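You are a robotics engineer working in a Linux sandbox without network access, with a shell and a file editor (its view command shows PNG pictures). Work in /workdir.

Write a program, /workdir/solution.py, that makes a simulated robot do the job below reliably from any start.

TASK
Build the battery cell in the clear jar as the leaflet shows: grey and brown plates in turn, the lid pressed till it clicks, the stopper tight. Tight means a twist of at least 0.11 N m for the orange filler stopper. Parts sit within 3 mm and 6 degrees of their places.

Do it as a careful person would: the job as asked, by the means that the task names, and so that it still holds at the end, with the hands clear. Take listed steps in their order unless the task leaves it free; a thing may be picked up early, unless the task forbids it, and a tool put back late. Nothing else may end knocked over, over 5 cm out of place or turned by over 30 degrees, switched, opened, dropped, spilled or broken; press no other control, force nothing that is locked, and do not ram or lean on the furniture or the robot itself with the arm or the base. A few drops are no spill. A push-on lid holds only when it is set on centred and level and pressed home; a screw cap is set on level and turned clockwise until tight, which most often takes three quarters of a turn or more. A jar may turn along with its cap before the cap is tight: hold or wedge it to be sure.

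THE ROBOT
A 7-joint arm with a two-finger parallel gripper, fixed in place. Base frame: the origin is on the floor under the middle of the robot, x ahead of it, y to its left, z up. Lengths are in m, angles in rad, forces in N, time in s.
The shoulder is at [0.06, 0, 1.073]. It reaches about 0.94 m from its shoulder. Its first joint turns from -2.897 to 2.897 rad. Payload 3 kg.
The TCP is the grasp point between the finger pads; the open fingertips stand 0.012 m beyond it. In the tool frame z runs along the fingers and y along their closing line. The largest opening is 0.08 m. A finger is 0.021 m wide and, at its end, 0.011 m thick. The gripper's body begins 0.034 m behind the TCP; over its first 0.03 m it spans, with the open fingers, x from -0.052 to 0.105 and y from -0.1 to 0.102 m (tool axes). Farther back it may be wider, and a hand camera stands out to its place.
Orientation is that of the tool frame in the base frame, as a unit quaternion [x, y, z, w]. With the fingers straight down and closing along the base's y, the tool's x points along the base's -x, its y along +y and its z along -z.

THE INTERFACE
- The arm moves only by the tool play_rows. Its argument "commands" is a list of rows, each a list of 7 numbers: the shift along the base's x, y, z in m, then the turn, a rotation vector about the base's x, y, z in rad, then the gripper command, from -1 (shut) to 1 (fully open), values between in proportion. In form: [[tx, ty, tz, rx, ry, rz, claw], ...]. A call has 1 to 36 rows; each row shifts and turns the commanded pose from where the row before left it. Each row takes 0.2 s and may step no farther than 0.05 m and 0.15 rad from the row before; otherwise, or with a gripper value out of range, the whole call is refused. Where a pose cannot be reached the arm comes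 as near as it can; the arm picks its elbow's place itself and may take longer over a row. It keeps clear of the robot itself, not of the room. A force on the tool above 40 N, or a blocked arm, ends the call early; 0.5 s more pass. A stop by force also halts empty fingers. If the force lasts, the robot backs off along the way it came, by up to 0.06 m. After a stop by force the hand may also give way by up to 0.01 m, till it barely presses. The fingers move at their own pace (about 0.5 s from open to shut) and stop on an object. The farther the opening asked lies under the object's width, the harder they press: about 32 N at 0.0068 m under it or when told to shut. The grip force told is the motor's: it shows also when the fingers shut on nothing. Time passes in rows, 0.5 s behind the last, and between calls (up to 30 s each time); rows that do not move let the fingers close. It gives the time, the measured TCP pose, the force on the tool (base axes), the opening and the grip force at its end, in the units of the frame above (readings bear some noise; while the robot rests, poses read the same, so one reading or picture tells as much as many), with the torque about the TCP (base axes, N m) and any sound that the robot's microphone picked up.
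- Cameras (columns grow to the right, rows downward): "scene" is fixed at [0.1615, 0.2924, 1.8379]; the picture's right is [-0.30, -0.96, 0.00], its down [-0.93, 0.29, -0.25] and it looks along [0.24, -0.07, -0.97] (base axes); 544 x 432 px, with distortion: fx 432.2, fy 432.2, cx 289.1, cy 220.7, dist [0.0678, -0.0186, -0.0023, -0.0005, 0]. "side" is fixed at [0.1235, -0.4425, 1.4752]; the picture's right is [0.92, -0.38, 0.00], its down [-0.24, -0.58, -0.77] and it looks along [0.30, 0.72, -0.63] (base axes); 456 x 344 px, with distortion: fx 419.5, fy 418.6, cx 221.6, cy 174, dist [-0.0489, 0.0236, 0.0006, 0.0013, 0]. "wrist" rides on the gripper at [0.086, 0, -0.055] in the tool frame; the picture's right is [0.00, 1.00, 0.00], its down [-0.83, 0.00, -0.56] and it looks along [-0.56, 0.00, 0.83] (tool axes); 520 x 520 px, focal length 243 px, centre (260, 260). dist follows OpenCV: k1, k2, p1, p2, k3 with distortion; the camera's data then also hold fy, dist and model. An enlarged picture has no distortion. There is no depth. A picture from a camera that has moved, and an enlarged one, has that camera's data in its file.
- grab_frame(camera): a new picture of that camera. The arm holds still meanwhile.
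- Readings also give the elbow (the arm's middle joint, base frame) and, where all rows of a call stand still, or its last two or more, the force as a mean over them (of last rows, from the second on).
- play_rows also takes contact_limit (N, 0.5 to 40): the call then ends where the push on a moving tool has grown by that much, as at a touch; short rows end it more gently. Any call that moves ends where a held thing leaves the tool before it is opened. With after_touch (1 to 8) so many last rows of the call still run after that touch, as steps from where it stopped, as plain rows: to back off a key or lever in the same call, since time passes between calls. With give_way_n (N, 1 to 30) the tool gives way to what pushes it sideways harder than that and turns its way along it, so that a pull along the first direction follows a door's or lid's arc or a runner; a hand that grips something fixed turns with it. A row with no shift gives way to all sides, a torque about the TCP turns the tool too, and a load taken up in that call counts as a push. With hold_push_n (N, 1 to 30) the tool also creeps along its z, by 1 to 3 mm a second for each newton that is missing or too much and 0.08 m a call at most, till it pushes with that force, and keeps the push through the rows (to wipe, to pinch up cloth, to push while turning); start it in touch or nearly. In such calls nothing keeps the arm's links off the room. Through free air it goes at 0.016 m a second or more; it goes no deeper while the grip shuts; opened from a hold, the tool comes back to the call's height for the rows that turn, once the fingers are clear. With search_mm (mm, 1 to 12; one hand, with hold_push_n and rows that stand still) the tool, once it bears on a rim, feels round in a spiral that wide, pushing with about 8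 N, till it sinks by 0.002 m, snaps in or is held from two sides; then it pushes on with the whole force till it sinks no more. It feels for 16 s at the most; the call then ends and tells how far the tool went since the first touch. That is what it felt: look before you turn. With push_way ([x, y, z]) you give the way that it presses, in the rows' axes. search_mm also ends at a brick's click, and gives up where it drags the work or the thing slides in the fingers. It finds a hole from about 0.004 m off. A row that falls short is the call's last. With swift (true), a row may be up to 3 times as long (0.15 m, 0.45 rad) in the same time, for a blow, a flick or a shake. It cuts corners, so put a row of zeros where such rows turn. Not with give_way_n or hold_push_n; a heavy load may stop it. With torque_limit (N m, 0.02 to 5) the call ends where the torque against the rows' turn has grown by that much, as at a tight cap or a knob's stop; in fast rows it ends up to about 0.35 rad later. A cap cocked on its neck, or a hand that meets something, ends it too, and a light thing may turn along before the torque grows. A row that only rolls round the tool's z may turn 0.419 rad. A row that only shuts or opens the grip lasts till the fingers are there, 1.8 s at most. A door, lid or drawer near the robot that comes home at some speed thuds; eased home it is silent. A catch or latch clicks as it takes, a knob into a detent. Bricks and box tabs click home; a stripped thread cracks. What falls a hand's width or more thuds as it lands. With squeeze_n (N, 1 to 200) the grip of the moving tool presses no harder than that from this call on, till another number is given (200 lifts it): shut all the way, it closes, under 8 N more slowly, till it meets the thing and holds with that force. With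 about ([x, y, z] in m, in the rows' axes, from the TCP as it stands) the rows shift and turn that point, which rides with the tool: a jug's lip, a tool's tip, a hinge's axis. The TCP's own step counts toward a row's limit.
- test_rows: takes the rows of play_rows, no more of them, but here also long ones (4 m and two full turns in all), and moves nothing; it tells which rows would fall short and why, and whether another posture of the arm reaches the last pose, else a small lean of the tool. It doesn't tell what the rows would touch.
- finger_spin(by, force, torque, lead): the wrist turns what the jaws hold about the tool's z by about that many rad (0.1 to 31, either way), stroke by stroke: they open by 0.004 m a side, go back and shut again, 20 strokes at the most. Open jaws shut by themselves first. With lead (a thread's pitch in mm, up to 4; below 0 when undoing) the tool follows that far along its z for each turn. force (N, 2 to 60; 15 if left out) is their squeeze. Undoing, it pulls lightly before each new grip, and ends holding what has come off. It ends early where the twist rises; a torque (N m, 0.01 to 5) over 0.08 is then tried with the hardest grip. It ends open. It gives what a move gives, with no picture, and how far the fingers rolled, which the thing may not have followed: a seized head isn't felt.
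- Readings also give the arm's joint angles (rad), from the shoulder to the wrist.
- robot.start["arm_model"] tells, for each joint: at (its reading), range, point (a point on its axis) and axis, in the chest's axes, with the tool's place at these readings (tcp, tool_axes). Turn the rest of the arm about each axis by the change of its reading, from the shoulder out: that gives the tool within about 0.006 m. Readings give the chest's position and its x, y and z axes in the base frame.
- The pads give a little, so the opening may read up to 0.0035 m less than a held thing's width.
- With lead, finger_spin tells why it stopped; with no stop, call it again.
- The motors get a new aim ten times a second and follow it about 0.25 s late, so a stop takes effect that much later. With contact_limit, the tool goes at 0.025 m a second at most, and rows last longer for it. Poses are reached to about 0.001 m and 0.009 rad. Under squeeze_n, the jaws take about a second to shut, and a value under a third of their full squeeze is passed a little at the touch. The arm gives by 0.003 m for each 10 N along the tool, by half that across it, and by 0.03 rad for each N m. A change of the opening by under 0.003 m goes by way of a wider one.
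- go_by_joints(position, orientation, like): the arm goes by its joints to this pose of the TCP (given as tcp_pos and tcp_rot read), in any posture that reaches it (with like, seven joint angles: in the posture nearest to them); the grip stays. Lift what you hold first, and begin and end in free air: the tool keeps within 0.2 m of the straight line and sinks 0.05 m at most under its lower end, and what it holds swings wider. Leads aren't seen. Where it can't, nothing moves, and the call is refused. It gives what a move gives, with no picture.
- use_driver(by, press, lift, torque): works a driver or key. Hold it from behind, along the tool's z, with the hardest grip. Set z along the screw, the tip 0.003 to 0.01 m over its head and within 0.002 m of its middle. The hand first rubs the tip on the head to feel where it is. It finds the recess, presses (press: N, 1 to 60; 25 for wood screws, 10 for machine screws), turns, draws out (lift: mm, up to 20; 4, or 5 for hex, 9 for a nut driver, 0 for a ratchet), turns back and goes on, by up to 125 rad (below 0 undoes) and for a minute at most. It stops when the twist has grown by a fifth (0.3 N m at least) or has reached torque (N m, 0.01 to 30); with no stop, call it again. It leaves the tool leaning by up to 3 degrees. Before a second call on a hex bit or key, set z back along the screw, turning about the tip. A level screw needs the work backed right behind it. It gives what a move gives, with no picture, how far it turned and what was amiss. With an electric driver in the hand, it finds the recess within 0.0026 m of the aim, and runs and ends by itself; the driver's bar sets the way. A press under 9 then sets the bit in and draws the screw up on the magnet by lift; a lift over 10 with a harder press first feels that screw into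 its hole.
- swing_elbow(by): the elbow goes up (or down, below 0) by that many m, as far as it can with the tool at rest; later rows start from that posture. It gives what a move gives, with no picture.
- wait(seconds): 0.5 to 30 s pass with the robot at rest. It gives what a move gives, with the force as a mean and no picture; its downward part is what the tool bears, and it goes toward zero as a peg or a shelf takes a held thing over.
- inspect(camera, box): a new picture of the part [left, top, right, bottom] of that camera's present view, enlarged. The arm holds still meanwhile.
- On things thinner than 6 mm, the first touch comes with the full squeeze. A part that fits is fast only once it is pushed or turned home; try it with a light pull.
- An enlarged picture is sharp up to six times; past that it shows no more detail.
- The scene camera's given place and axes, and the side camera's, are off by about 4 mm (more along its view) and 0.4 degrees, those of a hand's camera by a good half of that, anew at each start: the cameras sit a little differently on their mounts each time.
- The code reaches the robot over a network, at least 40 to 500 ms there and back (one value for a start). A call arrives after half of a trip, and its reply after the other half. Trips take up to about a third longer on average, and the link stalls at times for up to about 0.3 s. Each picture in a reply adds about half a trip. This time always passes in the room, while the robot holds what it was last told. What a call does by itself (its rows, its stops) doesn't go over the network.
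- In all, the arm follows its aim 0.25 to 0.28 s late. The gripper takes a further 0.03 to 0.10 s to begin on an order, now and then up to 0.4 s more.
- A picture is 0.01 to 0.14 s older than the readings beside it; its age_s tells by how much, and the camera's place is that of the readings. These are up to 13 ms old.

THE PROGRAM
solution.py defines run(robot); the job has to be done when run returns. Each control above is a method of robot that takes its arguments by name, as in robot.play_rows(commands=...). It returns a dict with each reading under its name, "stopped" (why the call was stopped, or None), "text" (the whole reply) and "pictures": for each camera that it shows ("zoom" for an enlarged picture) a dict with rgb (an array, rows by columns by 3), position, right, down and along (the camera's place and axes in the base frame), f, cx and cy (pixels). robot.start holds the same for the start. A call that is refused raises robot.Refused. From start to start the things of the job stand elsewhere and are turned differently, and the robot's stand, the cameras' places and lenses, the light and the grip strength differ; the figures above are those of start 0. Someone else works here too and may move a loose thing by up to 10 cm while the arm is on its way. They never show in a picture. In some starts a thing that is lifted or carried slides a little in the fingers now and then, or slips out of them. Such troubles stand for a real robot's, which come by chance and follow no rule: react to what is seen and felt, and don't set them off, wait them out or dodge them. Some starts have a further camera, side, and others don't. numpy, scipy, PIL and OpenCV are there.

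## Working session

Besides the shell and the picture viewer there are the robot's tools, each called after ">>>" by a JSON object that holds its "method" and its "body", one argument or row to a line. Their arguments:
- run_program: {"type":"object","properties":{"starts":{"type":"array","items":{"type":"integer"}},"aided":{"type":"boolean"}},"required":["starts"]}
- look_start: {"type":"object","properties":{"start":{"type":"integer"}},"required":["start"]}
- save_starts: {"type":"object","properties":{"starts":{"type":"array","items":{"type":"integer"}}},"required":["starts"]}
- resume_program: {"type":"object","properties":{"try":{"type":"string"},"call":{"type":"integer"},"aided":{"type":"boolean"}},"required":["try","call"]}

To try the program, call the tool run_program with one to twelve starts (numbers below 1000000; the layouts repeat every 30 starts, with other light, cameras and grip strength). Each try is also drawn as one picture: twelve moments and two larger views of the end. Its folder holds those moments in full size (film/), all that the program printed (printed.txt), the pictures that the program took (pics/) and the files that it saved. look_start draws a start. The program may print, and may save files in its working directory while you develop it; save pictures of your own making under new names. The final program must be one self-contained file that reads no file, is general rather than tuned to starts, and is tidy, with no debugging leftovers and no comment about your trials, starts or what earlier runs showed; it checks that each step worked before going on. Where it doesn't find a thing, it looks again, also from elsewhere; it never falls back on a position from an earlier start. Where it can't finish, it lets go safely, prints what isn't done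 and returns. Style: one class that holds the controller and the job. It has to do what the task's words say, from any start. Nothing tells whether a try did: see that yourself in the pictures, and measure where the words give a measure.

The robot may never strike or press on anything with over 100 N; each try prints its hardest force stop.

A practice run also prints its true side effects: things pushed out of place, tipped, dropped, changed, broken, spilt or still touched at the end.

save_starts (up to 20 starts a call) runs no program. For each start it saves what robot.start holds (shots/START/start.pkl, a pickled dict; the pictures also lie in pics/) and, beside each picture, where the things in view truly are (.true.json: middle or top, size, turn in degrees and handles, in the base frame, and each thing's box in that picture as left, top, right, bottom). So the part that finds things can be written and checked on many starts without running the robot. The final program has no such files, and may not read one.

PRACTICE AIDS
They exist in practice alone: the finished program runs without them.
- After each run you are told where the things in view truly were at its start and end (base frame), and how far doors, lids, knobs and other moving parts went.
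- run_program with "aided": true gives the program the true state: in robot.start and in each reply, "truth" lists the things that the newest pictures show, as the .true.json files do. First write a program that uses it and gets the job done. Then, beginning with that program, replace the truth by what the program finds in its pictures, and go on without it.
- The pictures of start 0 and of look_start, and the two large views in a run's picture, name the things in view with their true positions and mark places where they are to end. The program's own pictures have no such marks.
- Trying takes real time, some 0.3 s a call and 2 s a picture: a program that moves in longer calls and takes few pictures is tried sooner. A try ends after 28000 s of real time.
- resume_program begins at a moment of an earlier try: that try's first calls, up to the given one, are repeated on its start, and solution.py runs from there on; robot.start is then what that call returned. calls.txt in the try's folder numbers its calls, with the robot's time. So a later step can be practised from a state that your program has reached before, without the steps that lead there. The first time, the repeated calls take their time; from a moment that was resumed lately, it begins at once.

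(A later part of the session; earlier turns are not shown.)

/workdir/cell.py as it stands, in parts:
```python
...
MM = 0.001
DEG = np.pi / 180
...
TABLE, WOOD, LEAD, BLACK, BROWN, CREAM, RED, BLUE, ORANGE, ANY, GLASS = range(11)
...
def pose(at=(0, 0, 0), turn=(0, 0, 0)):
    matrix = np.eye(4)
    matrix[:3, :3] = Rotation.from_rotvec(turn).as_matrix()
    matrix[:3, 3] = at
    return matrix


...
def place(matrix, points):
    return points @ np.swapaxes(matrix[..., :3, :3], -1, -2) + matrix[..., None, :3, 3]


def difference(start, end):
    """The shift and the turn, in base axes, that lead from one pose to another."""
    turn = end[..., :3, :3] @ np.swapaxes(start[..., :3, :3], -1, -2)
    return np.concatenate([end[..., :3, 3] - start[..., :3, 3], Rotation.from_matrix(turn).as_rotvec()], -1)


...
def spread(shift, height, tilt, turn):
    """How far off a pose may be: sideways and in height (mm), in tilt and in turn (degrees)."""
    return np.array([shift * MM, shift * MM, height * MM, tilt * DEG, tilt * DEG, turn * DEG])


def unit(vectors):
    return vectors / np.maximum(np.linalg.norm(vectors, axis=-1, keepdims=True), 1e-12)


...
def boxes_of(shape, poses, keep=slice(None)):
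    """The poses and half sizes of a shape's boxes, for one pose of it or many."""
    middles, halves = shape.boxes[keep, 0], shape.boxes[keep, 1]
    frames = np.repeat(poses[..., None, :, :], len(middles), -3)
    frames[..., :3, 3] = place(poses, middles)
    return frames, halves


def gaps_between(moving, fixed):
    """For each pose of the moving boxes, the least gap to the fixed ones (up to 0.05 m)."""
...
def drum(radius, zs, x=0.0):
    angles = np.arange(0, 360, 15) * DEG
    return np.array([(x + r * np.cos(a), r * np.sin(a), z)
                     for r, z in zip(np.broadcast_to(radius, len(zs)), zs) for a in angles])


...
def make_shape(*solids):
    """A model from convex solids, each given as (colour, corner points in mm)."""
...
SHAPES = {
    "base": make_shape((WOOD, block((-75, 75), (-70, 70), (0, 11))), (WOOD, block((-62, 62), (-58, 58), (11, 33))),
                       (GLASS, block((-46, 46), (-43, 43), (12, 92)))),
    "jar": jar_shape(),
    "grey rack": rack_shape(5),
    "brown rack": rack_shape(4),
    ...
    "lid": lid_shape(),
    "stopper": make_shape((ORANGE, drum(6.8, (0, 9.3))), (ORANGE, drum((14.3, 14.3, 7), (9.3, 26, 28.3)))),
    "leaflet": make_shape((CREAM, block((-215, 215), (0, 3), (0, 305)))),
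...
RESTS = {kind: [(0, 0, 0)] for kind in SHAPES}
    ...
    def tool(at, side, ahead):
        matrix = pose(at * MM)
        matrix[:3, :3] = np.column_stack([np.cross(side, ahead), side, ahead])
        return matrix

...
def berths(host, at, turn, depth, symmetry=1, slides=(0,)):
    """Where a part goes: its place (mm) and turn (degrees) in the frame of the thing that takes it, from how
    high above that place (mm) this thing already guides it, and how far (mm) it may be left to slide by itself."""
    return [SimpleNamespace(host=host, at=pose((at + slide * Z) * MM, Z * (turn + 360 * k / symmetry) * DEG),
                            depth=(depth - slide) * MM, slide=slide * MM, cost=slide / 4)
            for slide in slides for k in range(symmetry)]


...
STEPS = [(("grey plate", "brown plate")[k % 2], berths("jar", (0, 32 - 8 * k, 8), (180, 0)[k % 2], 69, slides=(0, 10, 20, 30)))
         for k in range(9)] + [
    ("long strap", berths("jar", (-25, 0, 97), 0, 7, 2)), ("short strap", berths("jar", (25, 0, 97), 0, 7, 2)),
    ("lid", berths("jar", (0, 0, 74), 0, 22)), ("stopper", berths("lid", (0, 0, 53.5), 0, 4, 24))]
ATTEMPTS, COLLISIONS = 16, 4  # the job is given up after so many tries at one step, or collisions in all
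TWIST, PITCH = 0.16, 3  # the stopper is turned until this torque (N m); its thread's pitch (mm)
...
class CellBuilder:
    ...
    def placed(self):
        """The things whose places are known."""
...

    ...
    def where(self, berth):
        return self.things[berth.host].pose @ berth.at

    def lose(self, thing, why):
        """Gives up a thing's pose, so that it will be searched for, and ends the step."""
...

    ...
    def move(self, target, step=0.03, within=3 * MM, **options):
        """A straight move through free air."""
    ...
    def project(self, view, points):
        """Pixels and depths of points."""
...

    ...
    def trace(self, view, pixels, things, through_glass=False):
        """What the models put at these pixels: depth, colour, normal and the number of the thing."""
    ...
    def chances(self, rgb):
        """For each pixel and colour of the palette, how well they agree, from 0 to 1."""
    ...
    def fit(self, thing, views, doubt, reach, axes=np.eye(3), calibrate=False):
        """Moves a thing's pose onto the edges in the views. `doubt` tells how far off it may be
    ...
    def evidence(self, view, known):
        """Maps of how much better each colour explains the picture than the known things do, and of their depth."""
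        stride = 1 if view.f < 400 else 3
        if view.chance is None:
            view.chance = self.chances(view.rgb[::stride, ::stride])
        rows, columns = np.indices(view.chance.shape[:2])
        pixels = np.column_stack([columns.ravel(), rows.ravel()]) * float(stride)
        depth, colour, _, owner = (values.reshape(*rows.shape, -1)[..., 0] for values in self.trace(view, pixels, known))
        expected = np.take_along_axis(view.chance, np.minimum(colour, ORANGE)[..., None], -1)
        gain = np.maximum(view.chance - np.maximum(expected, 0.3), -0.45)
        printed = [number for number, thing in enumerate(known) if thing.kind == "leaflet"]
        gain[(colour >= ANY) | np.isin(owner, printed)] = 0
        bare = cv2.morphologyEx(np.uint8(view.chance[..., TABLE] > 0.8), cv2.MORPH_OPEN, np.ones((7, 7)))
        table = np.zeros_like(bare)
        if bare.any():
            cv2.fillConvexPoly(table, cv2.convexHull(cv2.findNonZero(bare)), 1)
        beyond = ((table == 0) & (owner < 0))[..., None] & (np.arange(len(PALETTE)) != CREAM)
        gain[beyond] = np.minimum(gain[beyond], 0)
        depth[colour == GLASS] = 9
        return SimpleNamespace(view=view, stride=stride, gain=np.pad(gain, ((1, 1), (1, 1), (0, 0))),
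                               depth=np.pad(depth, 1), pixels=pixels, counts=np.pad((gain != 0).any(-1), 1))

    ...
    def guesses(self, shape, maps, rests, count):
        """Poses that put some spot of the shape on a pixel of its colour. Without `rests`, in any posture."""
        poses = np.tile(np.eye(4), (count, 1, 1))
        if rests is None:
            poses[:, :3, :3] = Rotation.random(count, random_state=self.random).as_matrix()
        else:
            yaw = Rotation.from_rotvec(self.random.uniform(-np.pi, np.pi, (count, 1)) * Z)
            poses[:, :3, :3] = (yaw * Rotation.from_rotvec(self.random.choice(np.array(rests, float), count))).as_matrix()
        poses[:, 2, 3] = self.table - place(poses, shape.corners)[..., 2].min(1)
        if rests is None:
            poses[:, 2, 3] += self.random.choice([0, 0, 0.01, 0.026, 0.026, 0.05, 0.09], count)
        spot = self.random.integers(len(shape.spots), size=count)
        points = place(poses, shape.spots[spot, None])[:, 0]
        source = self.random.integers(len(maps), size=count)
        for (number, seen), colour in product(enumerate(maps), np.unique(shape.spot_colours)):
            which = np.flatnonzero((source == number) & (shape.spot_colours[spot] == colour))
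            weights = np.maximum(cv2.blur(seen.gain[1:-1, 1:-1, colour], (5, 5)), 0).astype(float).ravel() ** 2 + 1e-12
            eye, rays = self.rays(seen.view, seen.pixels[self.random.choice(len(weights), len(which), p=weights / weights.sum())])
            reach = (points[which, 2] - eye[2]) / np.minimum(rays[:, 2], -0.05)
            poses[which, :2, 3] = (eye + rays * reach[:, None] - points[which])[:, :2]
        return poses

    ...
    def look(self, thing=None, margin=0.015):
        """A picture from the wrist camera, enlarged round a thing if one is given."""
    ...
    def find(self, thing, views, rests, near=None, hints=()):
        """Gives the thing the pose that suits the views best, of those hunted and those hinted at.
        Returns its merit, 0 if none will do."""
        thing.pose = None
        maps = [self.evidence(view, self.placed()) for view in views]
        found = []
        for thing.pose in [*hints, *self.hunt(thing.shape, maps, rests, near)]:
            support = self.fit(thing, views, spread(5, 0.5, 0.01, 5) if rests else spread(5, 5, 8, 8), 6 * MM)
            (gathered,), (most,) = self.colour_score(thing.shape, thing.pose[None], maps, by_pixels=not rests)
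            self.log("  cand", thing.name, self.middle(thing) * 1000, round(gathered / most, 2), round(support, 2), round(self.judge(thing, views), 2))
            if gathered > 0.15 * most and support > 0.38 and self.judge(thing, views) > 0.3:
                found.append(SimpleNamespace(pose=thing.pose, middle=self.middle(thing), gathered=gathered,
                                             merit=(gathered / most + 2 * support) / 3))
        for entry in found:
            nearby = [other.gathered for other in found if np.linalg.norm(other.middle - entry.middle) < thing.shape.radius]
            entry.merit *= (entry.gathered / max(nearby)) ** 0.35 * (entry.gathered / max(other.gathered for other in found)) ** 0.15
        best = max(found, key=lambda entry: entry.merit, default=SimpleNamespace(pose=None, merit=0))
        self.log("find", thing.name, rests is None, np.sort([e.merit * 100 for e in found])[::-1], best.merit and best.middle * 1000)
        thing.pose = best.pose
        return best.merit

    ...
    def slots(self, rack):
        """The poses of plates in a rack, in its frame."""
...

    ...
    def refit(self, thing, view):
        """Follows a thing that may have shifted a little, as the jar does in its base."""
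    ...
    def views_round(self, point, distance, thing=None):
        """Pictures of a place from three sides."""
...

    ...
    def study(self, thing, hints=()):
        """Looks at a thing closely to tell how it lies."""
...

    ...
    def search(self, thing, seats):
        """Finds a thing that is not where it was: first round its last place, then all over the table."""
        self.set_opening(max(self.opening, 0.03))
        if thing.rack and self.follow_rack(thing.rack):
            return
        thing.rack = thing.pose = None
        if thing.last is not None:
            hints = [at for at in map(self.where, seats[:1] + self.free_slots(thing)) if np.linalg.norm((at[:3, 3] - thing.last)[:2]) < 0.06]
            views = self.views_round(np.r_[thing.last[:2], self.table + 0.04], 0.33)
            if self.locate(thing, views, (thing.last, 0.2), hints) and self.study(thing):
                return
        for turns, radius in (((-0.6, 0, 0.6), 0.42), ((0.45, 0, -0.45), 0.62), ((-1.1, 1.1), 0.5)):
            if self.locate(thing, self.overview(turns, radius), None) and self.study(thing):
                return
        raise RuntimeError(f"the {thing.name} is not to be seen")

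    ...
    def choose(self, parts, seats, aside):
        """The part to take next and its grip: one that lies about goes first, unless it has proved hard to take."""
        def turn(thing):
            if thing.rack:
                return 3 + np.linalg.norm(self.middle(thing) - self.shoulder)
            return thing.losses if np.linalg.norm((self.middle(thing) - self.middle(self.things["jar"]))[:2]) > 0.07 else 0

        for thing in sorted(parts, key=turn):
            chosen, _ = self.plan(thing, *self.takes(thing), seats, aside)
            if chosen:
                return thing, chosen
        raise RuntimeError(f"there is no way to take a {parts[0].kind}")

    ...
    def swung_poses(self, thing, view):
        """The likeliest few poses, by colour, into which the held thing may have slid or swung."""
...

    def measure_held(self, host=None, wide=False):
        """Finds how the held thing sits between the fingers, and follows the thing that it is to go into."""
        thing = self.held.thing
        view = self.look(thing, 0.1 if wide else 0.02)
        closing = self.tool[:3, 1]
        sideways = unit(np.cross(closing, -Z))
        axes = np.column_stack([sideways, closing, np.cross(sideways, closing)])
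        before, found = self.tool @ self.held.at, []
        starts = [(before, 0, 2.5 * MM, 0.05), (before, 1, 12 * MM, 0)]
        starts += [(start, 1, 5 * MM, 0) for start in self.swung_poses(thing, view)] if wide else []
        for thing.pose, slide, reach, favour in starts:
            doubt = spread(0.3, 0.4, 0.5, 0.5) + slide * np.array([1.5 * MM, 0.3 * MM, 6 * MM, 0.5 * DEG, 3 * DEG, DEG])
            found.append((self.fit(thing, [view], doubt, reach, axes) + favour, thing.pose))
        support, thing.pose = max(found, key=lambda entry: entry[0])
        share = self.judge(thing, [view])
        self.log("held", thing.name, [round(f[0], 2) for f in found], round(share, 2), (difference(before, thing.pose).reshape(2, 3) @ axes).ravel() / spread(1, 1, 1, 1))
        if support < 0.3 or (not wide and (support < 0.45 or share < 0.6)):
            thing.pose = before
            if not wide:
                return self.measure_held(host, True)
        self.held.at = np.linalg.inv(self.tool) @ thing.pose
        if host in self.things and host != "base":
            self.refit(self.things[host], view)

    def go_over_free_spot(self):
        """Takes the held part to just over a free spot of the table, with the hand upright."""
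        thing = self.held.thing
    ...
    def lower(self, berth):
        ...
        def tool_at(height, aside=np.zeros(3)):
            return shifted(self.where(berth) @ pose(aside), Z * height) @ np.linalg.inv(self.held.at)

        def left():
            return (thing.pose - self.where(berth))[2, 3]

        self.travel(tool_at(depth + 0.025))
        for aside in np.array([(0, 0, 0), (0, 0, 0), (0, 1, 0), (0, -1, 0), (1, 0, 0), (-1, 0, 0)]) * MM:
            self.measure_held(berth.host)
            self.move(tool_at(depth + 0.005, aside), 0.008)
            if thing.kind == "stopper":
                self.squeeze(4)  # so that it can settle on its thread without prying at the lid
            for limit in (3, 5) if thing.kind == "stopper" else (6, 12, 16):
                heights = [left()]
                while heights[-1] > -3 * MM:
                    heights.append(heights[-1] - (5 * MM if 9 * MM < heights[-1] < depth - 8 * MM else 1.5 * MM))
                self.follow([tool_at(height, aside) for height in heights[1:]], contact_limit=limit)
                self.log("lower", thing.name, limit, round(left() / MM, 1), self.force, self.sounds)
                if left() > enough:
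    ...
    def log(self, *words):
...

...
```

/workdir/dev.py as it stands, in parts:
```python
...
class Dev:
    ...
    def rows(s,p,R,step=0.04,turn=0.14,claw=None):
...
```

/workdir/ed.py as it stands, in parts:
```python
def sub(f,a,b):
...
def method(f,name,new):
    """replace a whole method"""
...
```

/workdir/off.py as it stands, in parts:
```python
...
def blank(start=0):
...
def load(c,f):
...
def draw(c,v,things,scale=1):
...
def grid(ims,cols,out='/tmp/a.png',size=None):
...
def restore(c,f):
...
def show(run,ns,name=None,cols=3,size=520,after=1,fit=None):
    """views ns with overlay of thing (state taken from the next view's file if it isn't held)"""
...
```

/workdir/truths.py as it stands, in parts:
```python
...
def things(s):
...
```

View /tmp/a.png

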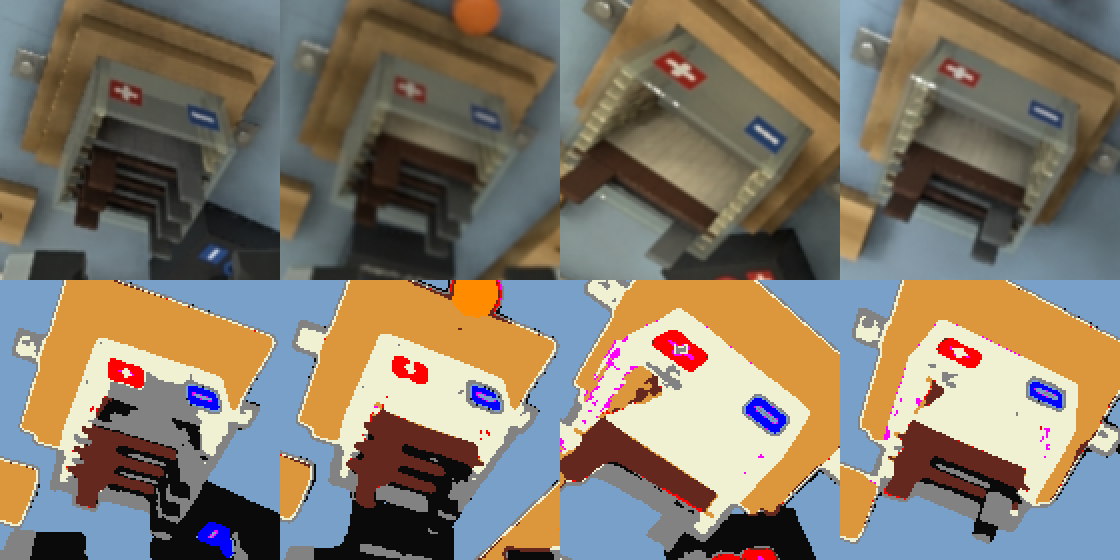

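```bash
cd /workdir; cp -r src /tmp/src_before_recog; cat > /tmp/t2.py <<'EOF'
from ed import *
sub('d','''        depth, colour, _, owner = (values.reshape(*rows.shape, -1)[..., 0] for values in self.trace(view, pixels, known))
        expected = np.take_along_axis(view.chance, np.minimum(colour, ORANGE)[..., None], -1)
''','''        depth, colour, _, owner = (values.reshape(*rows.shape, -1)[..., 0] for values in self.trace(view, pixels, known))
        glassy = colour == GLASS
        depth[glassy], colour[glassy] = self.trace(view, pixels[glassy.ravel()], known, True)[:2]
        expected = np.take_along_axis(view.chance, np.minimum(colour, ORANGE)[..., None], -1)
        expected[glassy] = np.maximum(expected[glassy], view.chance[glassy, CREAM, None])  # glass looks milky
''')
sub('d','gain[(colour >= ANY) | np.isin(owner, printed)] = 0','gain[(colour == ANY) & ~glassy | np.isin(owner, printed)] = 0')
sub('d','''        depth[colour == GLASS] = 9
''','')
method('e','judge','''    def samples(self, thing, view):
        """Pixels strewn over a thing, the colours that the models put there, and whether nothing hides the thing there."""
        pixels = self.project(view, place(thing.pose, thing.shape.spots))[0].round()
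        pixels = pixels[np.all((pixels >= 0) & (pixels < view.rgb.shape[1::-1]), axis=1)]
        _, colour, _, owner = self.trace(view, pixels, [thing] + [other for other in self.placed() if other is not thing])
        return pixels.astype(int), colour, owner == 0

    def exposure(self, thing, views):
        """The largest share of a thing that any of the views shows."""
        return max(self.samples(thing, view)[2].sum() for view in views) / len(thing.shape.spots)

    def judge(self, thing, views):
        """The share of the thing's pixels that have the colour they should have; 0 if red and blue are swapped."""
        agreement, marks = [[0]], [[0]]
        for view in views:
            pixels, colour, shown = self.samples(thing, view)
            (column, row), colour = pixels[shown & (colour < ANY)].T, colour[shown & (colour < ANY)]
            chance = self.chances(view.rgb[row, column])
            agreement.append(chance[np.arange(len(row)), colour])
            marks += [(chance[:, own] - chance[:, other])[colour == own] for own, other in ((RED, BLUE), (BLUE, RED))]
        return np.concatenate(agreement).mean() * (np.concatenate(marks).mean() > -0.1)
''')
sub('e','''            self.log("  cand", thing.name, self.middle(thing) * 1000, round(gathered / most, 2), round(support, 2), round(self.judge(thing, views), 2))
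            if gathered > 0.15 * most and support > 0.38 and self.judge(thing, views) > 0.3:
''','''            share = self.judge(thing, views)
            self.log("  cand", thing.name, self.middle(thing) * 1000, round(gathered / most, 2), round(support, 2), round(share, 2), round(self.exposure(thing, views), 2))
            gathered = max(gathered, most * (support * share - 0.25))  # clear edges make up for doubtful colours
            if gathered > 0.15 * most and support > 0.38 and share > 0.3 and self.exposure(thing, views) > 0.25:
''')
method('e','locate','''    def vacant(self, thing, slots, room):
        """Those of the slots that have no other plate within `room`."""
        taken = np.array([place(other.pose, CENTRE_OF_PLATE)[0] for other in self.placed() if "plate" in other.kind and other is not thing] + [-Z])
        return [slot for slot in slots if np.linalg.norm(taken - place(self.where(slot), CENTRE_OF_PLATE), axis=1).min() > room]

    def free_slots(self, thing):
        """The berths that a plate's rack has free."""
        if "plate" not in thing.kind:
            return []
        rack = self.things[thing.kind.replace("plate", "rack")]
        return self.vacant(thing, [berth for slot in self.slots(rack) for berth in berths(rack.name, slot[:3, 3] / MM, 0, 20, 2)], 0.02)

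    def recognise(self, plate, views):
        """Whether a plate stands in a slot. Little of its colour shows there, so this goes by its edges."""
        found = []
        for slot in self.free_slots(plate) + self.vacant(plate, JAR_SLOTS, 4 * MM):
            plate.pose = self.where(slot)
            found.append((self.fit(plate, views, spread(0.8, 0.5, 1, 0.8), 2.5 * MM) * self.judge(plate, views), plate.pose))
        clarity, plate.pose = max(found, key=lambda entry: entry[0])
        self.log("recognise", plate.name, np.sort([f[0] * 100 for f in found])[:-4:-1], self.middle(plate) * 1000)
        return clarity > 0.52

    def locate(self, thing, views, near, hints=()):
        """Finds a thing however it lies; the postures in which it can rest on the table are favoured."""
        if "plate" in thing.kind and self.recognise(thing, views):
            return True
        found = [(self.find(thing, views, None, near, hints), thing.pose)]
        found += [(self.find(thing, views, [rest], near) * 1.04, thing.pose) for rest in RESTS[thing.kind]]
        thing.pose = max(found, key=lambda entry: entry[0])[1]
        return thing.pose is not None
''')
method('f','free_slots','')
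method('e','study','''    def study(self, thing):
        """Looks at a thing closely to tell how it lies."""
        middle = self.middle(thing)
        return self.locate(thing, self.views_round(middle, 0.22, thing), (middle, 0.06), [thing.pose])
''')
sub('e','''            hints = [at for at in map(self.where, seats[:1] + self.free_slots(thing)) if np.linalg.norm((at[:3, 3] - thing.last)[:2]) < 0.06]
''','''            hints = [at for at in map(self.where, seats[:2]) if np.linalg.norm((at[:3, 3] - thing.last)[:2]) < 0.06]
''')
sub('b','''ATTEMPTS, COLLISIONS''','''JAR_SLOTS = [berth for y in range(-32, 33, 8) for berth in berths("jar", (0, y, 8), 0, 69, 2)]
CENTRE_OF_PLATE = SHAPES["grey plate"].middle[None]
ATTEMPTS, COLLISIONS''')
sub('f','''            self.move(tool_at(depth + 0.005, aside), 0.008)
''','''            self.move(tool_at(depth + 0.005, aside), 0.005, contact_limit=8)
''')
sub('f','''        raise RuntimeError(f"there is no way to take a {parts[0].kind}")''','''        self.lose(parts[0], "can't be taken as it lies")''')
EOF
python3 - < /tmp/t2.py; cat > reg.py <<'EOF'
"""regression of recorded searches: python3 - < reg.py with env PART=0/1"""
from off import *
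import time
def cases(pats):
    for f in sorted(sum([glob.glob(f'runs/{p}_start*/log.txt') for p in pats],[])):
        run=f.split('/')[1]; L=open(f).read().split('\n'); started=False; seen=[]; 
        for i,l in enumerate(L):
            if ' plan ' in l: started=True
            m=re.match(r'\[(\d+)\|\d+\] (?:find|recognise) (.*?) (True|\[)',l)
            if m and started and 'rack' not in m[2] and ' False' not in l and (not seen or seen[-1][0]!=int(m[1])):
                n,name=int(m[1]),m[2]; seen.append((n,))
                # truth: state at the last confirm before the next grip
                T=None
                for j in range(i,len(L)):
                    g=re.match(r'\[(\d+)\|\d+\] grip '+name,L[j])
                    if g: T=pickle.load(open(f'runs/{run}/v{g[1]}.pkl','rb'))['state']['things'][name][1]; break
                if (run,name)==('025_start44','grey plate 2'): T=6
                if (run,name)==('025_start45','brown plate 3'): T=5
                if T is not None: yield run,n,name,T
def check(run,n,name,T,verbose=False):
    c=blank(int(run.split('start')[1])); V=[restore(c,f'runs/{run}/v{k}.pkl') for k in (n-2,n-1,n)]
    if verbose: c.log=lambda *w: print(*w)
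    t=c.things[name]
    if isinstance(T,int): T=c.where(STEPS[T][1][0])
    mid=place(T,t.shape.middle[None])[0]; close=t.pose is not None
    if close and np.linalg.norm(c.middle(t)-mid)>.06: near=(c.middle(t),.06); want=None
    else: near=(mid+[.01,.01,0],.06 if close else .2); want=T
    ok=c.locate(t,V,near,[t.pose] if close else [])
    if want is None: return 'ok' if not ok else 'FALSE'
    if not ok: return 'MISSED'+('c' if close else 'f')
    P,Q=place(t.pose,t.shape.corners),place(T,t.shape.corners); e=cdist(P,Q).min(1).max()/MM
    return 'ok' if e<(5 if close else 12) or (not close and np.linalg.norm(c.middle(t)-mid)<.04) else f'OFF{"c" if close else "f"}{e:.0f}'
if __name__=='__main__':
    part=int(os.environ['PART']); out=[]
    for k,(run,n,name,T) in enumerate(cases(os.environ.get('RUNS','018 020 023 024 025').split())):
        if k%2==part and (name!='stopper' or k%3==0):
            r=check(run,n,name,T); out.append(r)
            if r!='ok': print(run,n,name,r,flush=True)
    print(out.count('ok'),'of',len(out))
EOF
(PART=0 OMP_NUM_THREADS=1 timeout 560 python3 - < reg.py > /tmp/r0 2>&1 &  sleep 2; PART=1 OMP_NUM_THREADS=1 timeout 560 python3 - < reg.py > /tmp/r1 2>&1; wait); cat /tmp/r0 /tmp/r1
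```

```text
020_start39 83 stopper OFFc59
025_start33 90 brown plate 4 FALSE
025_start33 97 brown plate 4 FALSE
025_start33 104 brown plate 4 FALSE
025_start45 54 brown plate 3 FALSE
025_start47 182 stopper MISSEDc
30 of 36
```

```bash
cd /workdir; cat > /tmp/t.py <<'EOF'
from reg import *
print(check('025_start45',54,'brown plate 3',5,True))
EOF
python3 - < /tmp/t.py | cut -c1-110 | awk '!/cand/ || $(NF-2)>0.38'; grep -v "cand\|hemmed" runs/025_start47/log.txt | grep -A70 "INJECT stopper" | cut -c1-120 | grep -v "False"; grep -v "cand\|hemmed" runs/020_start39/log.txt | grep -A4 "^\[83.*stopper True" | cut -c1-120
```

```text
recognise brown plate 3 [0. 0. 0.] [377.18 330.39 791.63]
  cand brown plate 3 [628.99 839.53 745.14] 0.23 0.45 0.88 0.51
  cand brown plate 3 [593.04 791.1  770.71] 0.28 0.67 0.96 0.32
  cand brown plate 3 [577.39 779.45 764.26] 0.34 0.5 0.78 0.23
  cand brown plate 3 [602.68 789.69 780.25] 0.29 0.64 0.96 0.39
  cand brown plate 3 [616.16 798.24 783.91] 0.2 0.61 0.87 0.5
  cand brown plate 3 [604.61 799.64 774.66] 0.29 0.64 0.96 0.39
  cand brown plate 3 [591.1  795.7  761.87] 0.26 0.67 0.96 0.31
find brown plate 3 True [55.97 55.38 54.15 52.26 39.94 25.62] [593.04 791.1  770.71]
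  cand brown plate 3 [637.13 847.94 742.1 ] 0.19 0.41 0.86 0.57
  cand brown plate 3 [585.71 794.69 742.34] 0.22 0.41 0.84 0.31
find brown plate 3 False [34.33 33.32] [585.71 794.69 742.34]
  cand brown plate 3 [636.75 847.56 742.29] 0.2 0.41 0.86 0.56
find brown plate 3 False [33.82] [636.75 847.56 742.29]
FALSE
[158|1294] INJECT stopper 2 16 [516.6 334.  858.8]
Trying again, as the stopper slipped out of the fingers.
[161|1313] find stopper True [77.7 77.1 77.1 75.7 75.4 72.  71.8 70.9] [538.6 356.8 752.9]
[164|1354] find stopper True [70.1 70.  69.9 69.7 69.3 68.7 68.6 67.  66.9] [538.3 357.5 753.8]
[167|1392] find stopper True [71.  70.5 70.4 70.2 69.5 69.2 68.6 68.3 68.2] [538.2 357.2 754.1]
[167|1392] plan stopper 12.7 (0.0286, array([ 0. , -0.9, -0.5]), 'lid')
[168|1426] confirm stopper 0.53 0.84 [-0.1 -0.1  0.8 -0.3  0.5  0.3]
[169|1431] confirm stopper 0.4 0.75 [-0.   0.   0.6  0.  -0.8 -0.2]
[169|1438] grip stopper 0.0276 [ 0.4  0.1  0.  -0.3  0.2 -0.2]
[170|1439] held stopper [0.68, 0.64] 0.85 [ 0.2  0.8  0.2 -0.  -0.6  0.3]
[170|1439] plan stopper 9.5 (0.0276, array([-0. , -0.9, -0.5]), 'lid')
[171|1473] held stopper [0.4, 0.47] 0.73 [-6.  -0.6 -4.2 -0.3 -8.9 -0.1]
[171|1480] lower stopper 3 4.5 [-0.7 -0.6  0.6] thudsnap
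[172|1480] held stopper [0.32, 0.27] 0.56 [ 0.  -0.  -0.   0.4  0.4 -0. ]
[173|1480] held stopper [0.29, 0.24, 0.25, 0.25, 0.29, 0.33] 0.5 [ -7.6  -0.7  -3.6  -0.2 -43.9   0.2]
[174|1489] held stopper [0.33, 0.37] 0.72 [ -5.5   1.1  -2.5   0.2 -12.6   0.3]
[175|1489] held stopper [0.39, 0.35, 0.34, 0.47, 0.35, 0.16] 0.66 [ -6.    0.4 -13.1   0.4 -55.5   1. ]
[175|1501] lower stopper 3 0.4 [0.7 0.6 0.5] thudsnap
[176|1504] confirm stopper 0.28 0.8 [ 1.9 -1.1 -3.8 -2.  -1.3 -0.1]
Trying again, as the stopper did not stay where it was put.
[179|1521] find stopper True [68.7] [223.6 499.9 891.2]
[182|1557] find stopper True [] 0
[185|1582] find stopper True [52.] [230.9 510.1 874.9]
[188|1619] find stopper True [] 0
[191|1646] find stopper True [] 0
Trying again, as it found no way there; nothing moved.
[195|1701] find stopper True [68.3] [223.7 500.  891.2]
[198|1741] find stopper True [] 0
[201|1769] find stopper True [58.3] [227.7 505.9 884.9]
[204|1802] find stopper True [75.3] [225.3 499.7 894.6]
[204|1802] seated stopper [  6.3  -2.4   1.2 -45.1 -82.5   4.4]
[207|1831] find stopper True [74.7] [225.4 499.8 894.4]
[83|536] find stopper True [77.5 76.5 76.3 75.6 67.8 66.9 66.4 66.3] [181.1 571.6 753.7]
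[83|536] find stopper False [77.4 77.3 77.1 76.7 76.  74.5] [181.2 571.7 753.7]
[83|536] find stopper False [] 0
[83|536] find stopper False [67.7 66.5 66.2 65.5] [181.2 571.8 760.5]
[83|536] plan stopper 0.76 (0.0286, array([ 0.,  0., -1.]), 'lid')
```

```bash
cd /workdir; cat > /tmp/t.py <<'EOF'
from off import *
show('025_start47',[169,170,171,172,174,176,180,181],'stopper',size=330,cols=4)
EOF
python3 - < /tmp/t.py;  grep -v "cand\|hemmed" runs/025_start47/log.txt | tail -22 | cut -c1-120 | grep -v "False"
```

```text
[204|1802] seated stopper [  6.3  -2.4   1.2 -45.1 -82.5   4.4]
[207|1831] find stopper True [74.7] [225.4 499.8 894.4]
[207|1831] plan stopper 15.54 (0.0286, array([ 0.7, -0.4, -0.6]), 'lid')
[208|1865] confirm stopper 0.65 0.92 [-0.8 -0.5  1.1  0.1  0.6 -1. ]
[209|1869] confirm stopper 0.69 0.92 [ 0.6  0.6  1.5 -0.6 -0.9  0.6]
[209|1876] grip stopper 0.0275 [ 0.2 -0.2 -0.5 -0.3 -0.2 -0.2]
[210|1878] held stopper [0.69, 0.67] 0.87 [ 1.2  0.9 -0.6  0.   0.1  0.1]
[210|1878] plan stopper 6.83 (0.0275, array([ 0.7, -0.4, -0.6]), 'lid')
[211|1885] held stopper [0.5, 0.5] 0.69 [-0.9 -0.  -0.9  0.5 -4.3  0. ]
[211|1892] lower stopper 3 0.1 [ 0.2 -3.  -3.9] thudsnap
[212|1895] confirm stopper 0.71 0.85 [ 2.7 -1.7 -0.5  1.   1.  -0.3]
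[212|1895] seated stopper [ 2.6 -1.9 -0.4  1.1  0.9 -0.3]
[212|1960] STOPPED the twist at the wrist rose to the torque asked for
[212|1960] spin the twist at the wrist rose to the torque asked for 12.06 [ 1.   0.2  0.3  2.3 -0.1  0.7  0.8]
[213|1964] confirm stopper 0.81 0.96 [-2.6  1.9 -6.  -1.1 -0.1 -0. ]
[213|1964] seated stopper [-0.1  0.2 -6.4 -0.   0.8 -0.3]
[213|1964] height 0.0471
The cell is built.
real 2338 cpu 760
```

View /tmp/a.png

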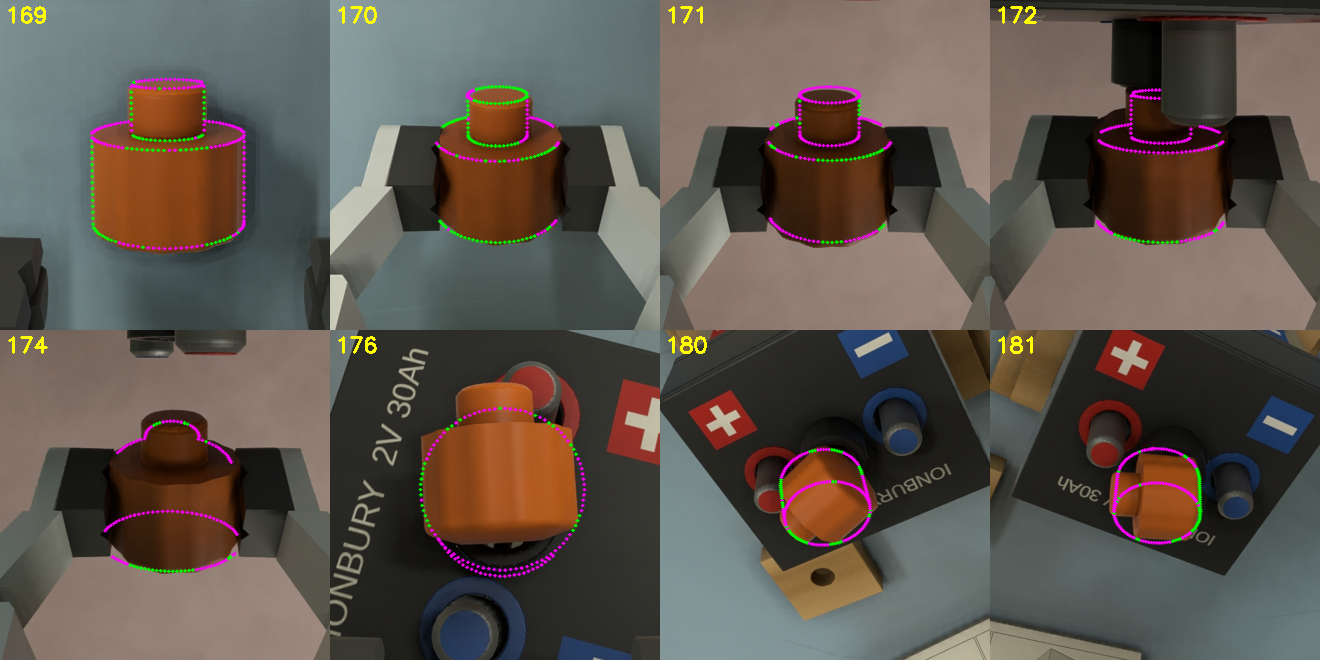

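```bash
cd /workdir; for f in runs/024_start{34,35,36,38,43}/log.txt runs/025_start33/log.txt runs/023_start3?/log.txt; do echo -n "${f:5:11} "; grep -h "plan stopper\|held stopper\|lower stopper\|seated stopper" $f | head -7 | sed 's/^\[[0-9|]*\] //; s/ stopper//; s/array//; s/  */ /g; s/thud//g; s/snap//; s/(0\.0[0-9]*, //' | grep -v "^plan.*XX" | awk '/^plan/{if(p++)next} {printf "%s; ",$0}' | cut -c1-330; echo; done
```

```text
024_start34 plan 3.63 ([ 0.2, 0.1, -1. ]), 'lid'); held [0.61, 0.56] 0.82 [-0.1 0. -0.7 -0.1 -0.1 -0. ]; held [0.56, 0.54] 0.81 [ 0.4 0.1 -0.2 -0.5 0.7 -0. ]; lower 3 0.8 [ 0.2 0.2 -0.5] ; seated [-0.6 -1. 0.2 -0.1 0.3 0.3]; seated [-1. -0.4 -5.7 0.5 1.1 0.4]; 

024_start35 plan 0.69 ([ 0., 0., -1.]), 'lid'); held [0.54, 0.5] 0.88 [-0.3 0.4 -0.1 -0.3 -0.5 0. ]; held [0.67, 0.6] 0.94 [-0. -0. -0. 0.1 -0.4 0. ]; lower 3 0.5 [-1. -0.2 0.8] ; seated [-0.2 -0.6 -0. -0.7 -0.2 -0.2]; seated [-0.2 0.1 -6.1 -0.1 1. -0.6]; 

024_start36 plan 0.71 ([ 0., 0., -1.]), 'lid'); held [0.51, 0.48] 0.81 [ 0. -0.5 -0.4 0.1 -0.2 0. ]; held [0.53, 0.47] 0.82 [ 0.1 -0.1 -0.1 0.1 -0.6 -0. ]; lower 3 0.3 [ 2.1 2.1 -0.2] ; seated [ 0.1 -0.9 -0.4 -0.3 -0.3 0.5]; seated [-0.1 -0.6 -1. -0.7 -0.1 0.7]; 

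024_start38 plan 0.71 ([ 0., 0., -1.]), 'lid'); held [0.55, 0.5] 0.85 [-0.1 0.2 -0.1 0. -0.9 -0. ]; held [0.6, 0.55] 0.89 [ 0.3 0. -0.3 -0. 0.6 0. ]; lower 3 -0.1 [-0.5 0.5 0.7] ; seated [ 0.7 -0.8 -0.3 -0.6 -0.4 0.2]; seated [ 0.3 -1.2 -4.9 -0.3 -0.6 0. ]; 

024_start43 plan 0.67 ([ 0., 0., -1.]), 'lid'); held [0.6, 0.53] 0.89 [-0.1 0.2 -0.3 -0.1 -1. 0. ]; held [0.67, 0.61] 0.89 [ 0.1 0.1 -0.1 -0.3 -0.2 0. ]; lower 3 0.2 [-1.3 -0.9 -0.3] ; seated [-0.2 -0.3 -0.3 -0.4 -0.1 0.2]; seated [-0.6 -0. -6. -0.1 1.1 0.1]; 

025_start33 plan 1.85 ([-0. , -0.2, -1. ]), 'lid'); held [0.59, 0.54] 0.81 [ 0.3 -0.1 -0.3 0.1 -0.7 0. ]; held [0.6, 0.56] 0.83 [ 0.3 0.2 -0.1 -0.2 -0.1 -0. ]; lower 3 2.0 [ 0.7 -0.6 0.9] ; seated [ 0.2 -0.8 -0.4 0.5 -0.3 -0.8]; seated [-0.4 -0.5 -6.6 0.1 1.1 -0.5]; 

023_start31 plan 1.49 ([ 0.1, 0.1, -1. ]), 'lid'); held [0.64, 0.6] 0.91 [ 0.7 1. 0.2 0.1 -0.3 0. ]; held [0.59, 0.51] 0.83 [ 0.6 -0. -0.2 -0. 0.4 0. ]; lower 3 2.5 [-0.3 0.8 0.8] ; seated [ 0.6 -1.2 0. -0.1 0. -0.1]; seated [-0.1 -0.2 -5.9 -0.9 0.7 0.1]; 

023_start32 plan 0.7 ([ 0., 0., -1.]), 'lid'); held [0.6, 0.55] 0.89 [-0. -0.5 -0.7 0.4 -1. 0. ]; held [0.7, 0.62] 0.92 [ 0.3 -0.2 -0.2 0.5 0.4 -0. ]; lower 3 0.2 [ 1.2 1.3 -3.4] ; seated [ 0.7 -0.4 -0.3 -0.7 0. -0.5]; seated [ 0.4 -0.3 -0.5 -0.6 -0.5 -0.7]; 
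```

```bash
cd /workdir; cat > /tmp/t.py <<'EOF'
from off import *
c=blank(47); ims=[]
for n in (169,209):
    v=restore(c,f'runs/025_start47/v{n}.pkl'); t=c.things['stopper']; print(c.fit(t,[v],spread(1,1,2,2),2*MM), t.pose[:3,2], c.middle(t))
    im=draw(c,v,[t],1100/v.rgb.shape[0]); u=(c.project(v,c.middle(t)[None])[0][0]*1100/v.rgb.shape[0]).astype(int).clip(350,750)
    ims.append(im[u[1]-350:u[1]+350,u[0]-330:u[0]+330])
grid(ims,2)
EOF
python3 - < /tmp/t.py
```

```text
0.4224749815002905 [0.69 0.72 0.  ] [0.54 0.36 0.76]
0.7182153967166361 [-0.89  0.44 -0.08] [0.23 0.5  0.9 ]
```

View /tmp/a.png

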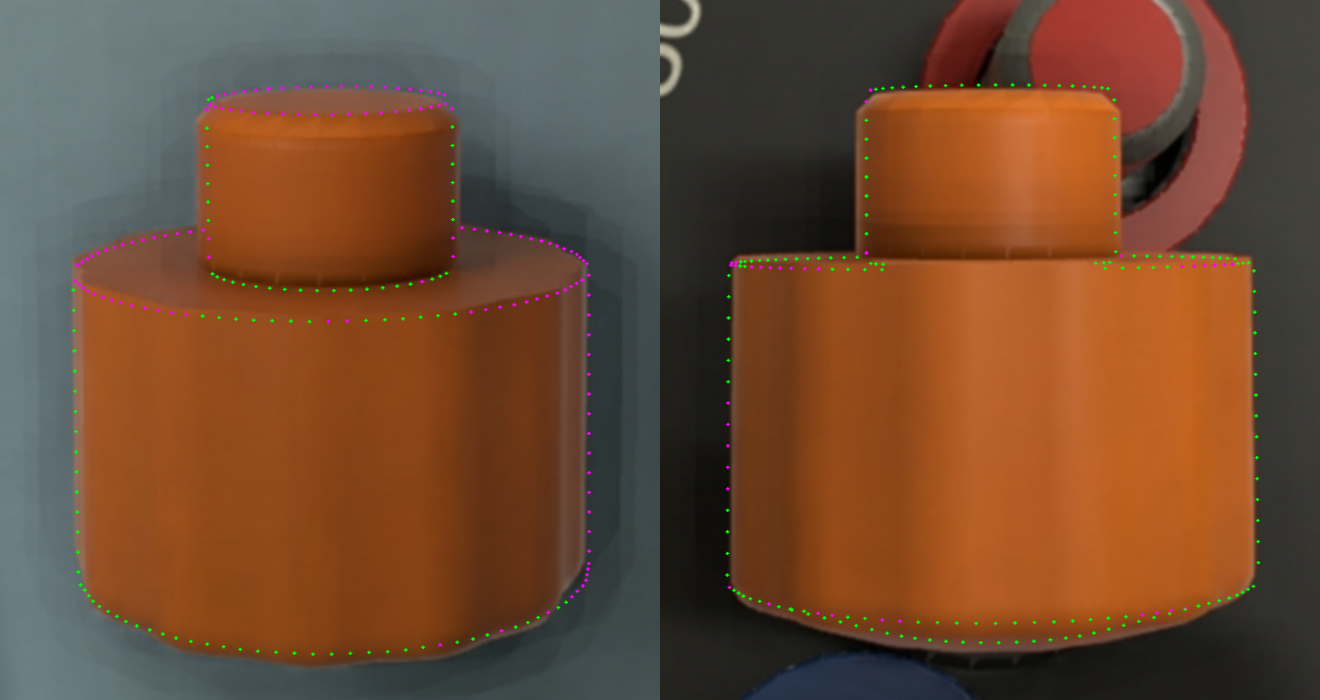

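```bash
cd /workdir; cat > /tmp/t.py <<'EOF'
from off import *
import cell
data=[]
for run in ('024_start34','024_start36','024_start43','025_start47','020_start42','020_start49','018_start46'):
    L=open(f'runs/{run}/log.txt').read()
    for n,what,s in re.findall(r'\[(\d+)\|\d+\] (confirm|held) stopper \[?([\d.]+)',L)[:6]:
        if float(s)<.39: continue
        c=blank(int(run[-2:])); v=restore(c,f'runs/{run}/v{n}.pkl'); t=c.things['stopper']
        if c.fit(t,[v],spread(2,3,1,1),5*MM)>.4: data.append((c,v,t,t.pose))
print(len(data))
def shape(p): return make_shape((ORANGE,drum((p[0]-p[5],p[0],p[0]),(p[6],p[6]+1,p[4]))),(ORANGE,drum((p[1],p[1],7),(p[4],p[2],p[3]))))
def score(S):
    out=[]
    for c,v,t,T in data:
        t.shape=S; t.pose=T; out.append(c.fit(t,[v],spread(.5,.5,.5,.5),1.2*MM))
    return np.mean(out)
print('old',score(SHAPES['stopper']))
p=np.array([7.1,14.15,26.3,28.3,9.3,1,0.]); best=score(shape(p)); print(best)
for rep in range(2):
    for k,d in enumerate((.15,.15,.3,.4,.3,.4,.3)):
        for sg in (1,-1):
            q=p.copy(); q[k]+=sg*d; s=score(shape(q))
            if s>best+.002: p,best=q,s; break
    print(p,best)
EOF
python3 - < /tmp/t.py
```

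```text
42
old 0.6679982934223097
0.6831530398464314
[ 7.1  14.15 26.3  28.3   9.    1.    0.  ] 0.6852759625285622
[ 7.1  14.15 26.3  28.3   9.    1.    0.  ] 0.6852759625285622
```

```bash
cd /workdir; cat > /tmp/t2.py <<'EOF'
from ed import *
sub('b','(ORANGE, drum(6.8, (0, 9.3))), (ORANGE, drum((14.3, 14.3, 7), (9.3, 26, 28.3)))','(ORANGE, drum((6.1, 7.1, 7.1), (0, 1, 9.1))), (ORANGE, drum((14.15, 14.15, 7), (9.1, 26.3, 28.3)))')
sub('d','[0, 0, 0.01, 0.026, 0.026, 0.05, 0.09]','[0, 0, 0, 0.01, 0.026, 0.026, 0.026, 0.05, 0.09, 0.11, 0.135]')
sub('e','''    def exposure(self, thing, views):
        """The largest share of a thing that any of the views shows."""
        return max(self.samples(thing, view)[2].sum() for view in views) / len(thing.shape.spots)
''','''    def plausible(self, thing, views):
        """Whether a fair part of the thing shows in some view, and it does not stick through the leaflet."""
        sheets = [boxes_of(other.shape, other.pose) for other in self.placed() if other.kind == "leaflet" and other is not thing]
        return (max(self.samples(thing, view)[2].sum() for view in views) > 0.25 * len(thing.shape.spots)
                and all(gaps_between(boxes_of(thing.shape, thing.pose[None]), sheet) > -8 * MM for sheet in sheets))
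''')
sub('e',', round(self.exposure(thing, views), 2))',', self.plausible(thing, views))')
sub('e','self.exposure(thing, views) > 0.25','self.plausible(thing, views)')
method('f','measure_held','''    def measure_held(self, host=None, wide=False):
        """Finds how the held thing sits between the fingers, and follows the thing that it is to go into.
        That it has slid is believed only if the picture bears this out well."""
        thing = self.held.thing
        view = self.look(thing, 0.1 if wide else 0.02)
        closing = self.tool[:3, 1]
        sideways = unit(np.cross(closing, -Z))
        axes = np.column_stack([sideways, closing, np.cross(sideways, closing)])
        before, found = self.tool @ self.held.at, []
        starts = [(before, False, 2.5 * MM), (before, True, 12 * MM)]
        starts += [(start, True, 5 * MM) for start in self.swung_poses(thing, view)] if wide else []
        for thing.pose, slid, reach in starts:
            doubt = spread(0.3, 0.4, 0.5, 0.5) + slid * np.array([1.5 * MM, 0.3 * MM, 6 * MM, 0.5 * DEG, 3 * DEG, DEG])
            support = self.fit(thing, [view], doubt, reach, axes)
            found.append((support - slid * max(0.05, (0.8 - support) / 2), thing.pose))
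        merit, thing.pose = max(found, key=lambda entry: entry[0])
        share = self.judge(thing, [view])
        self.log("held", thing.name, [round(f[0], 2) for f in found], round(share, 2), (difference(before, thing.pose).reshape(2, 3) @ axes).ravel() / spread(1, 1, 1, 1))
        if merit < 0.25 or (not wide and (merit < 0.4 or share < 0.6)):
            thing.pose = before
            if not wide:
                return self.measure_held(host, True)
        self.held.at = np.linalg.inv(self.tool) @ thing.pose
        if host in self.things and host != "base":
            self.refit(self.things[host], view)
''')
EOF
python3 - < /tmp/t2.py; cat > /tmp/t.py <<'EOF'
from reg import *
print(check('025_start45',54,'brown plate 3',5))
for run,n,name,T in cases(['025']):
    if name=='stopper' and run.endswith('47'): print(n,check(run,n,name,T))
EOF
python3 - < /tmp/t.py; cat /tmp/sv.py
```

```text
FALSE
155 ok
161 ok
164 ok
167 ok
179 ok
182 ok
185 ok
188 ok
191 ok
195 ok
198 ok
201 ok
204 ok
207 ok
from off import *
import truths,time,sys
def resurvey(run,verbose=False,seed=0):
    s=int(re.findall(r'start(\d+)',run)[0]); c=blank(s); c.random=np.random.default_rng(seed)
    if verbose: c.log=lambda *w: print(*w)
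    S=dict(states(run)); n=next(n for n,st in S.items() if 'long strap' in st['things'])
    first=[restore(c,f'runs/{run}/v{k}.pkl') for k in (3,4,5)]; c.things={}; c.learn_table_shade(first[1])
    c.find(c.add('leaflet','leaflet'),first,RESTS['leaflet']); out=[]
    ref=S[n]['things']
    def rep(k,m):
        t=c.things[k]; tr=[u for u in truths.things(s%30) if KIND[u['name']]==k]
        want=np.array(tr[0]['centre']) if tr else None if ref[k][1] is None else place(ref[k][1],t.shape.middle[None])[0]
        out.append(f"{k[:7]} {m:.2f} "+('none' if t.pose is None else '?' if want is None else '%.0f'%(np.linalg.norm((c.middle(t)-want)[:2])*1e3)))
    for k in ('brown rack','grey rack'):
        r=c.add(k,k); r.shape=c.loaded_shape(r,c.slots(r)); rep(k,c.find(r,first,RESTS[k]))
    rep('base',c.find(c.add('base','base'),first,RESTS['base']))
    views=first+[load(c,f'runs/{run}/v{k}.pkl') for k in (n-3,n-2,n-1)]
    restore(c,f'runs/{run}/v{n-1}.pkl')
    for v in views: v.chance=None
    for k in ("lid", "stopper", "rest", "short strap", "long strap"): rep(k,c.find(c.add(k,k),views,RESTS[k]))
    print(run,' | '.join(out),flush=True); return c
```

```bash
cd /workdir; cp /tmp/sv.py sv.py; cat > /tmp/t.py <<'EOF'
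from reg import *
print(check('025_start45',54,'brown plate 3',5,True))
show('025_start45',[3,4,5],'leaflet',size=420,after=3)
EOF
python3 - < /tmp/t.py | cut -c1-110 | awk '!/cand/ || $(NF-2)>0.38'
```

```text
recognise brown plate 3 [0. 0. 0.] [377.18 330.39 791.63]
  cand brown plate 3 [628.99 839.53 745.14] 0.23 0.45 0.88 True
  cand brown plate 3 [593.08 785.83 775.41] 0.29 0.54 0.89 False
  cand brown plate 3 [598.26 781.81 781.78] 0.26 0.51 0.88 False
  cand brown plate 3 [602.06 782.64 783.73] 0.29 0.65 0.89 True
  cand brown plate 3 [615.7  820.08 765.24] 0.23 0.6 0.93 True
  cand brown plate 3 [619.67 827.22 759.79] 0.26 0.6 0.94 True
  cand brown plate 3 [610.86 801.2  778.77] 0.25 0.62 0.93 True
  cand brown plate 3 [603.19 795.76 776.55] 0.22 0.65 0.96 True
find brown plate 3 True [54.38 51.9  49.68 45.34 41.88 26.3 ] [602.06 782.64 783.73]
  cand brown plate 3 [637.11 847.93 742.1 ] 0.19 0.41 0.86 True
  cand brown plate 3 [592.44 801.67 742.59] 0.2 0.41 0.85 True
find brown plate 3 False [33.43 33.41] [592.44 801.67 742.59]
  cand brown plate 3 [636.08 846.88 742.73] 0.19 0.41 0.86 True
  cand brown plate 3 [568.18 776.45 741.68] 0.25 0.41 0.89 False
find brown plate 3 False [33.7] [636.08 846.88 742.73]
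FALSETraceback (most recent call last):
  File "<stdin>", line 3, in <module>
  File "/workdir/off.py", line 64, in show
    if T is not None and pickle.load(open(f'runs/{run}/v{n+after}.pkl','rb'))['state']['held']!=nm: c.things[nm].pose=T
                                                                                                    ~~~~~~~~^^^^
KeyError: 'leaflet'
```

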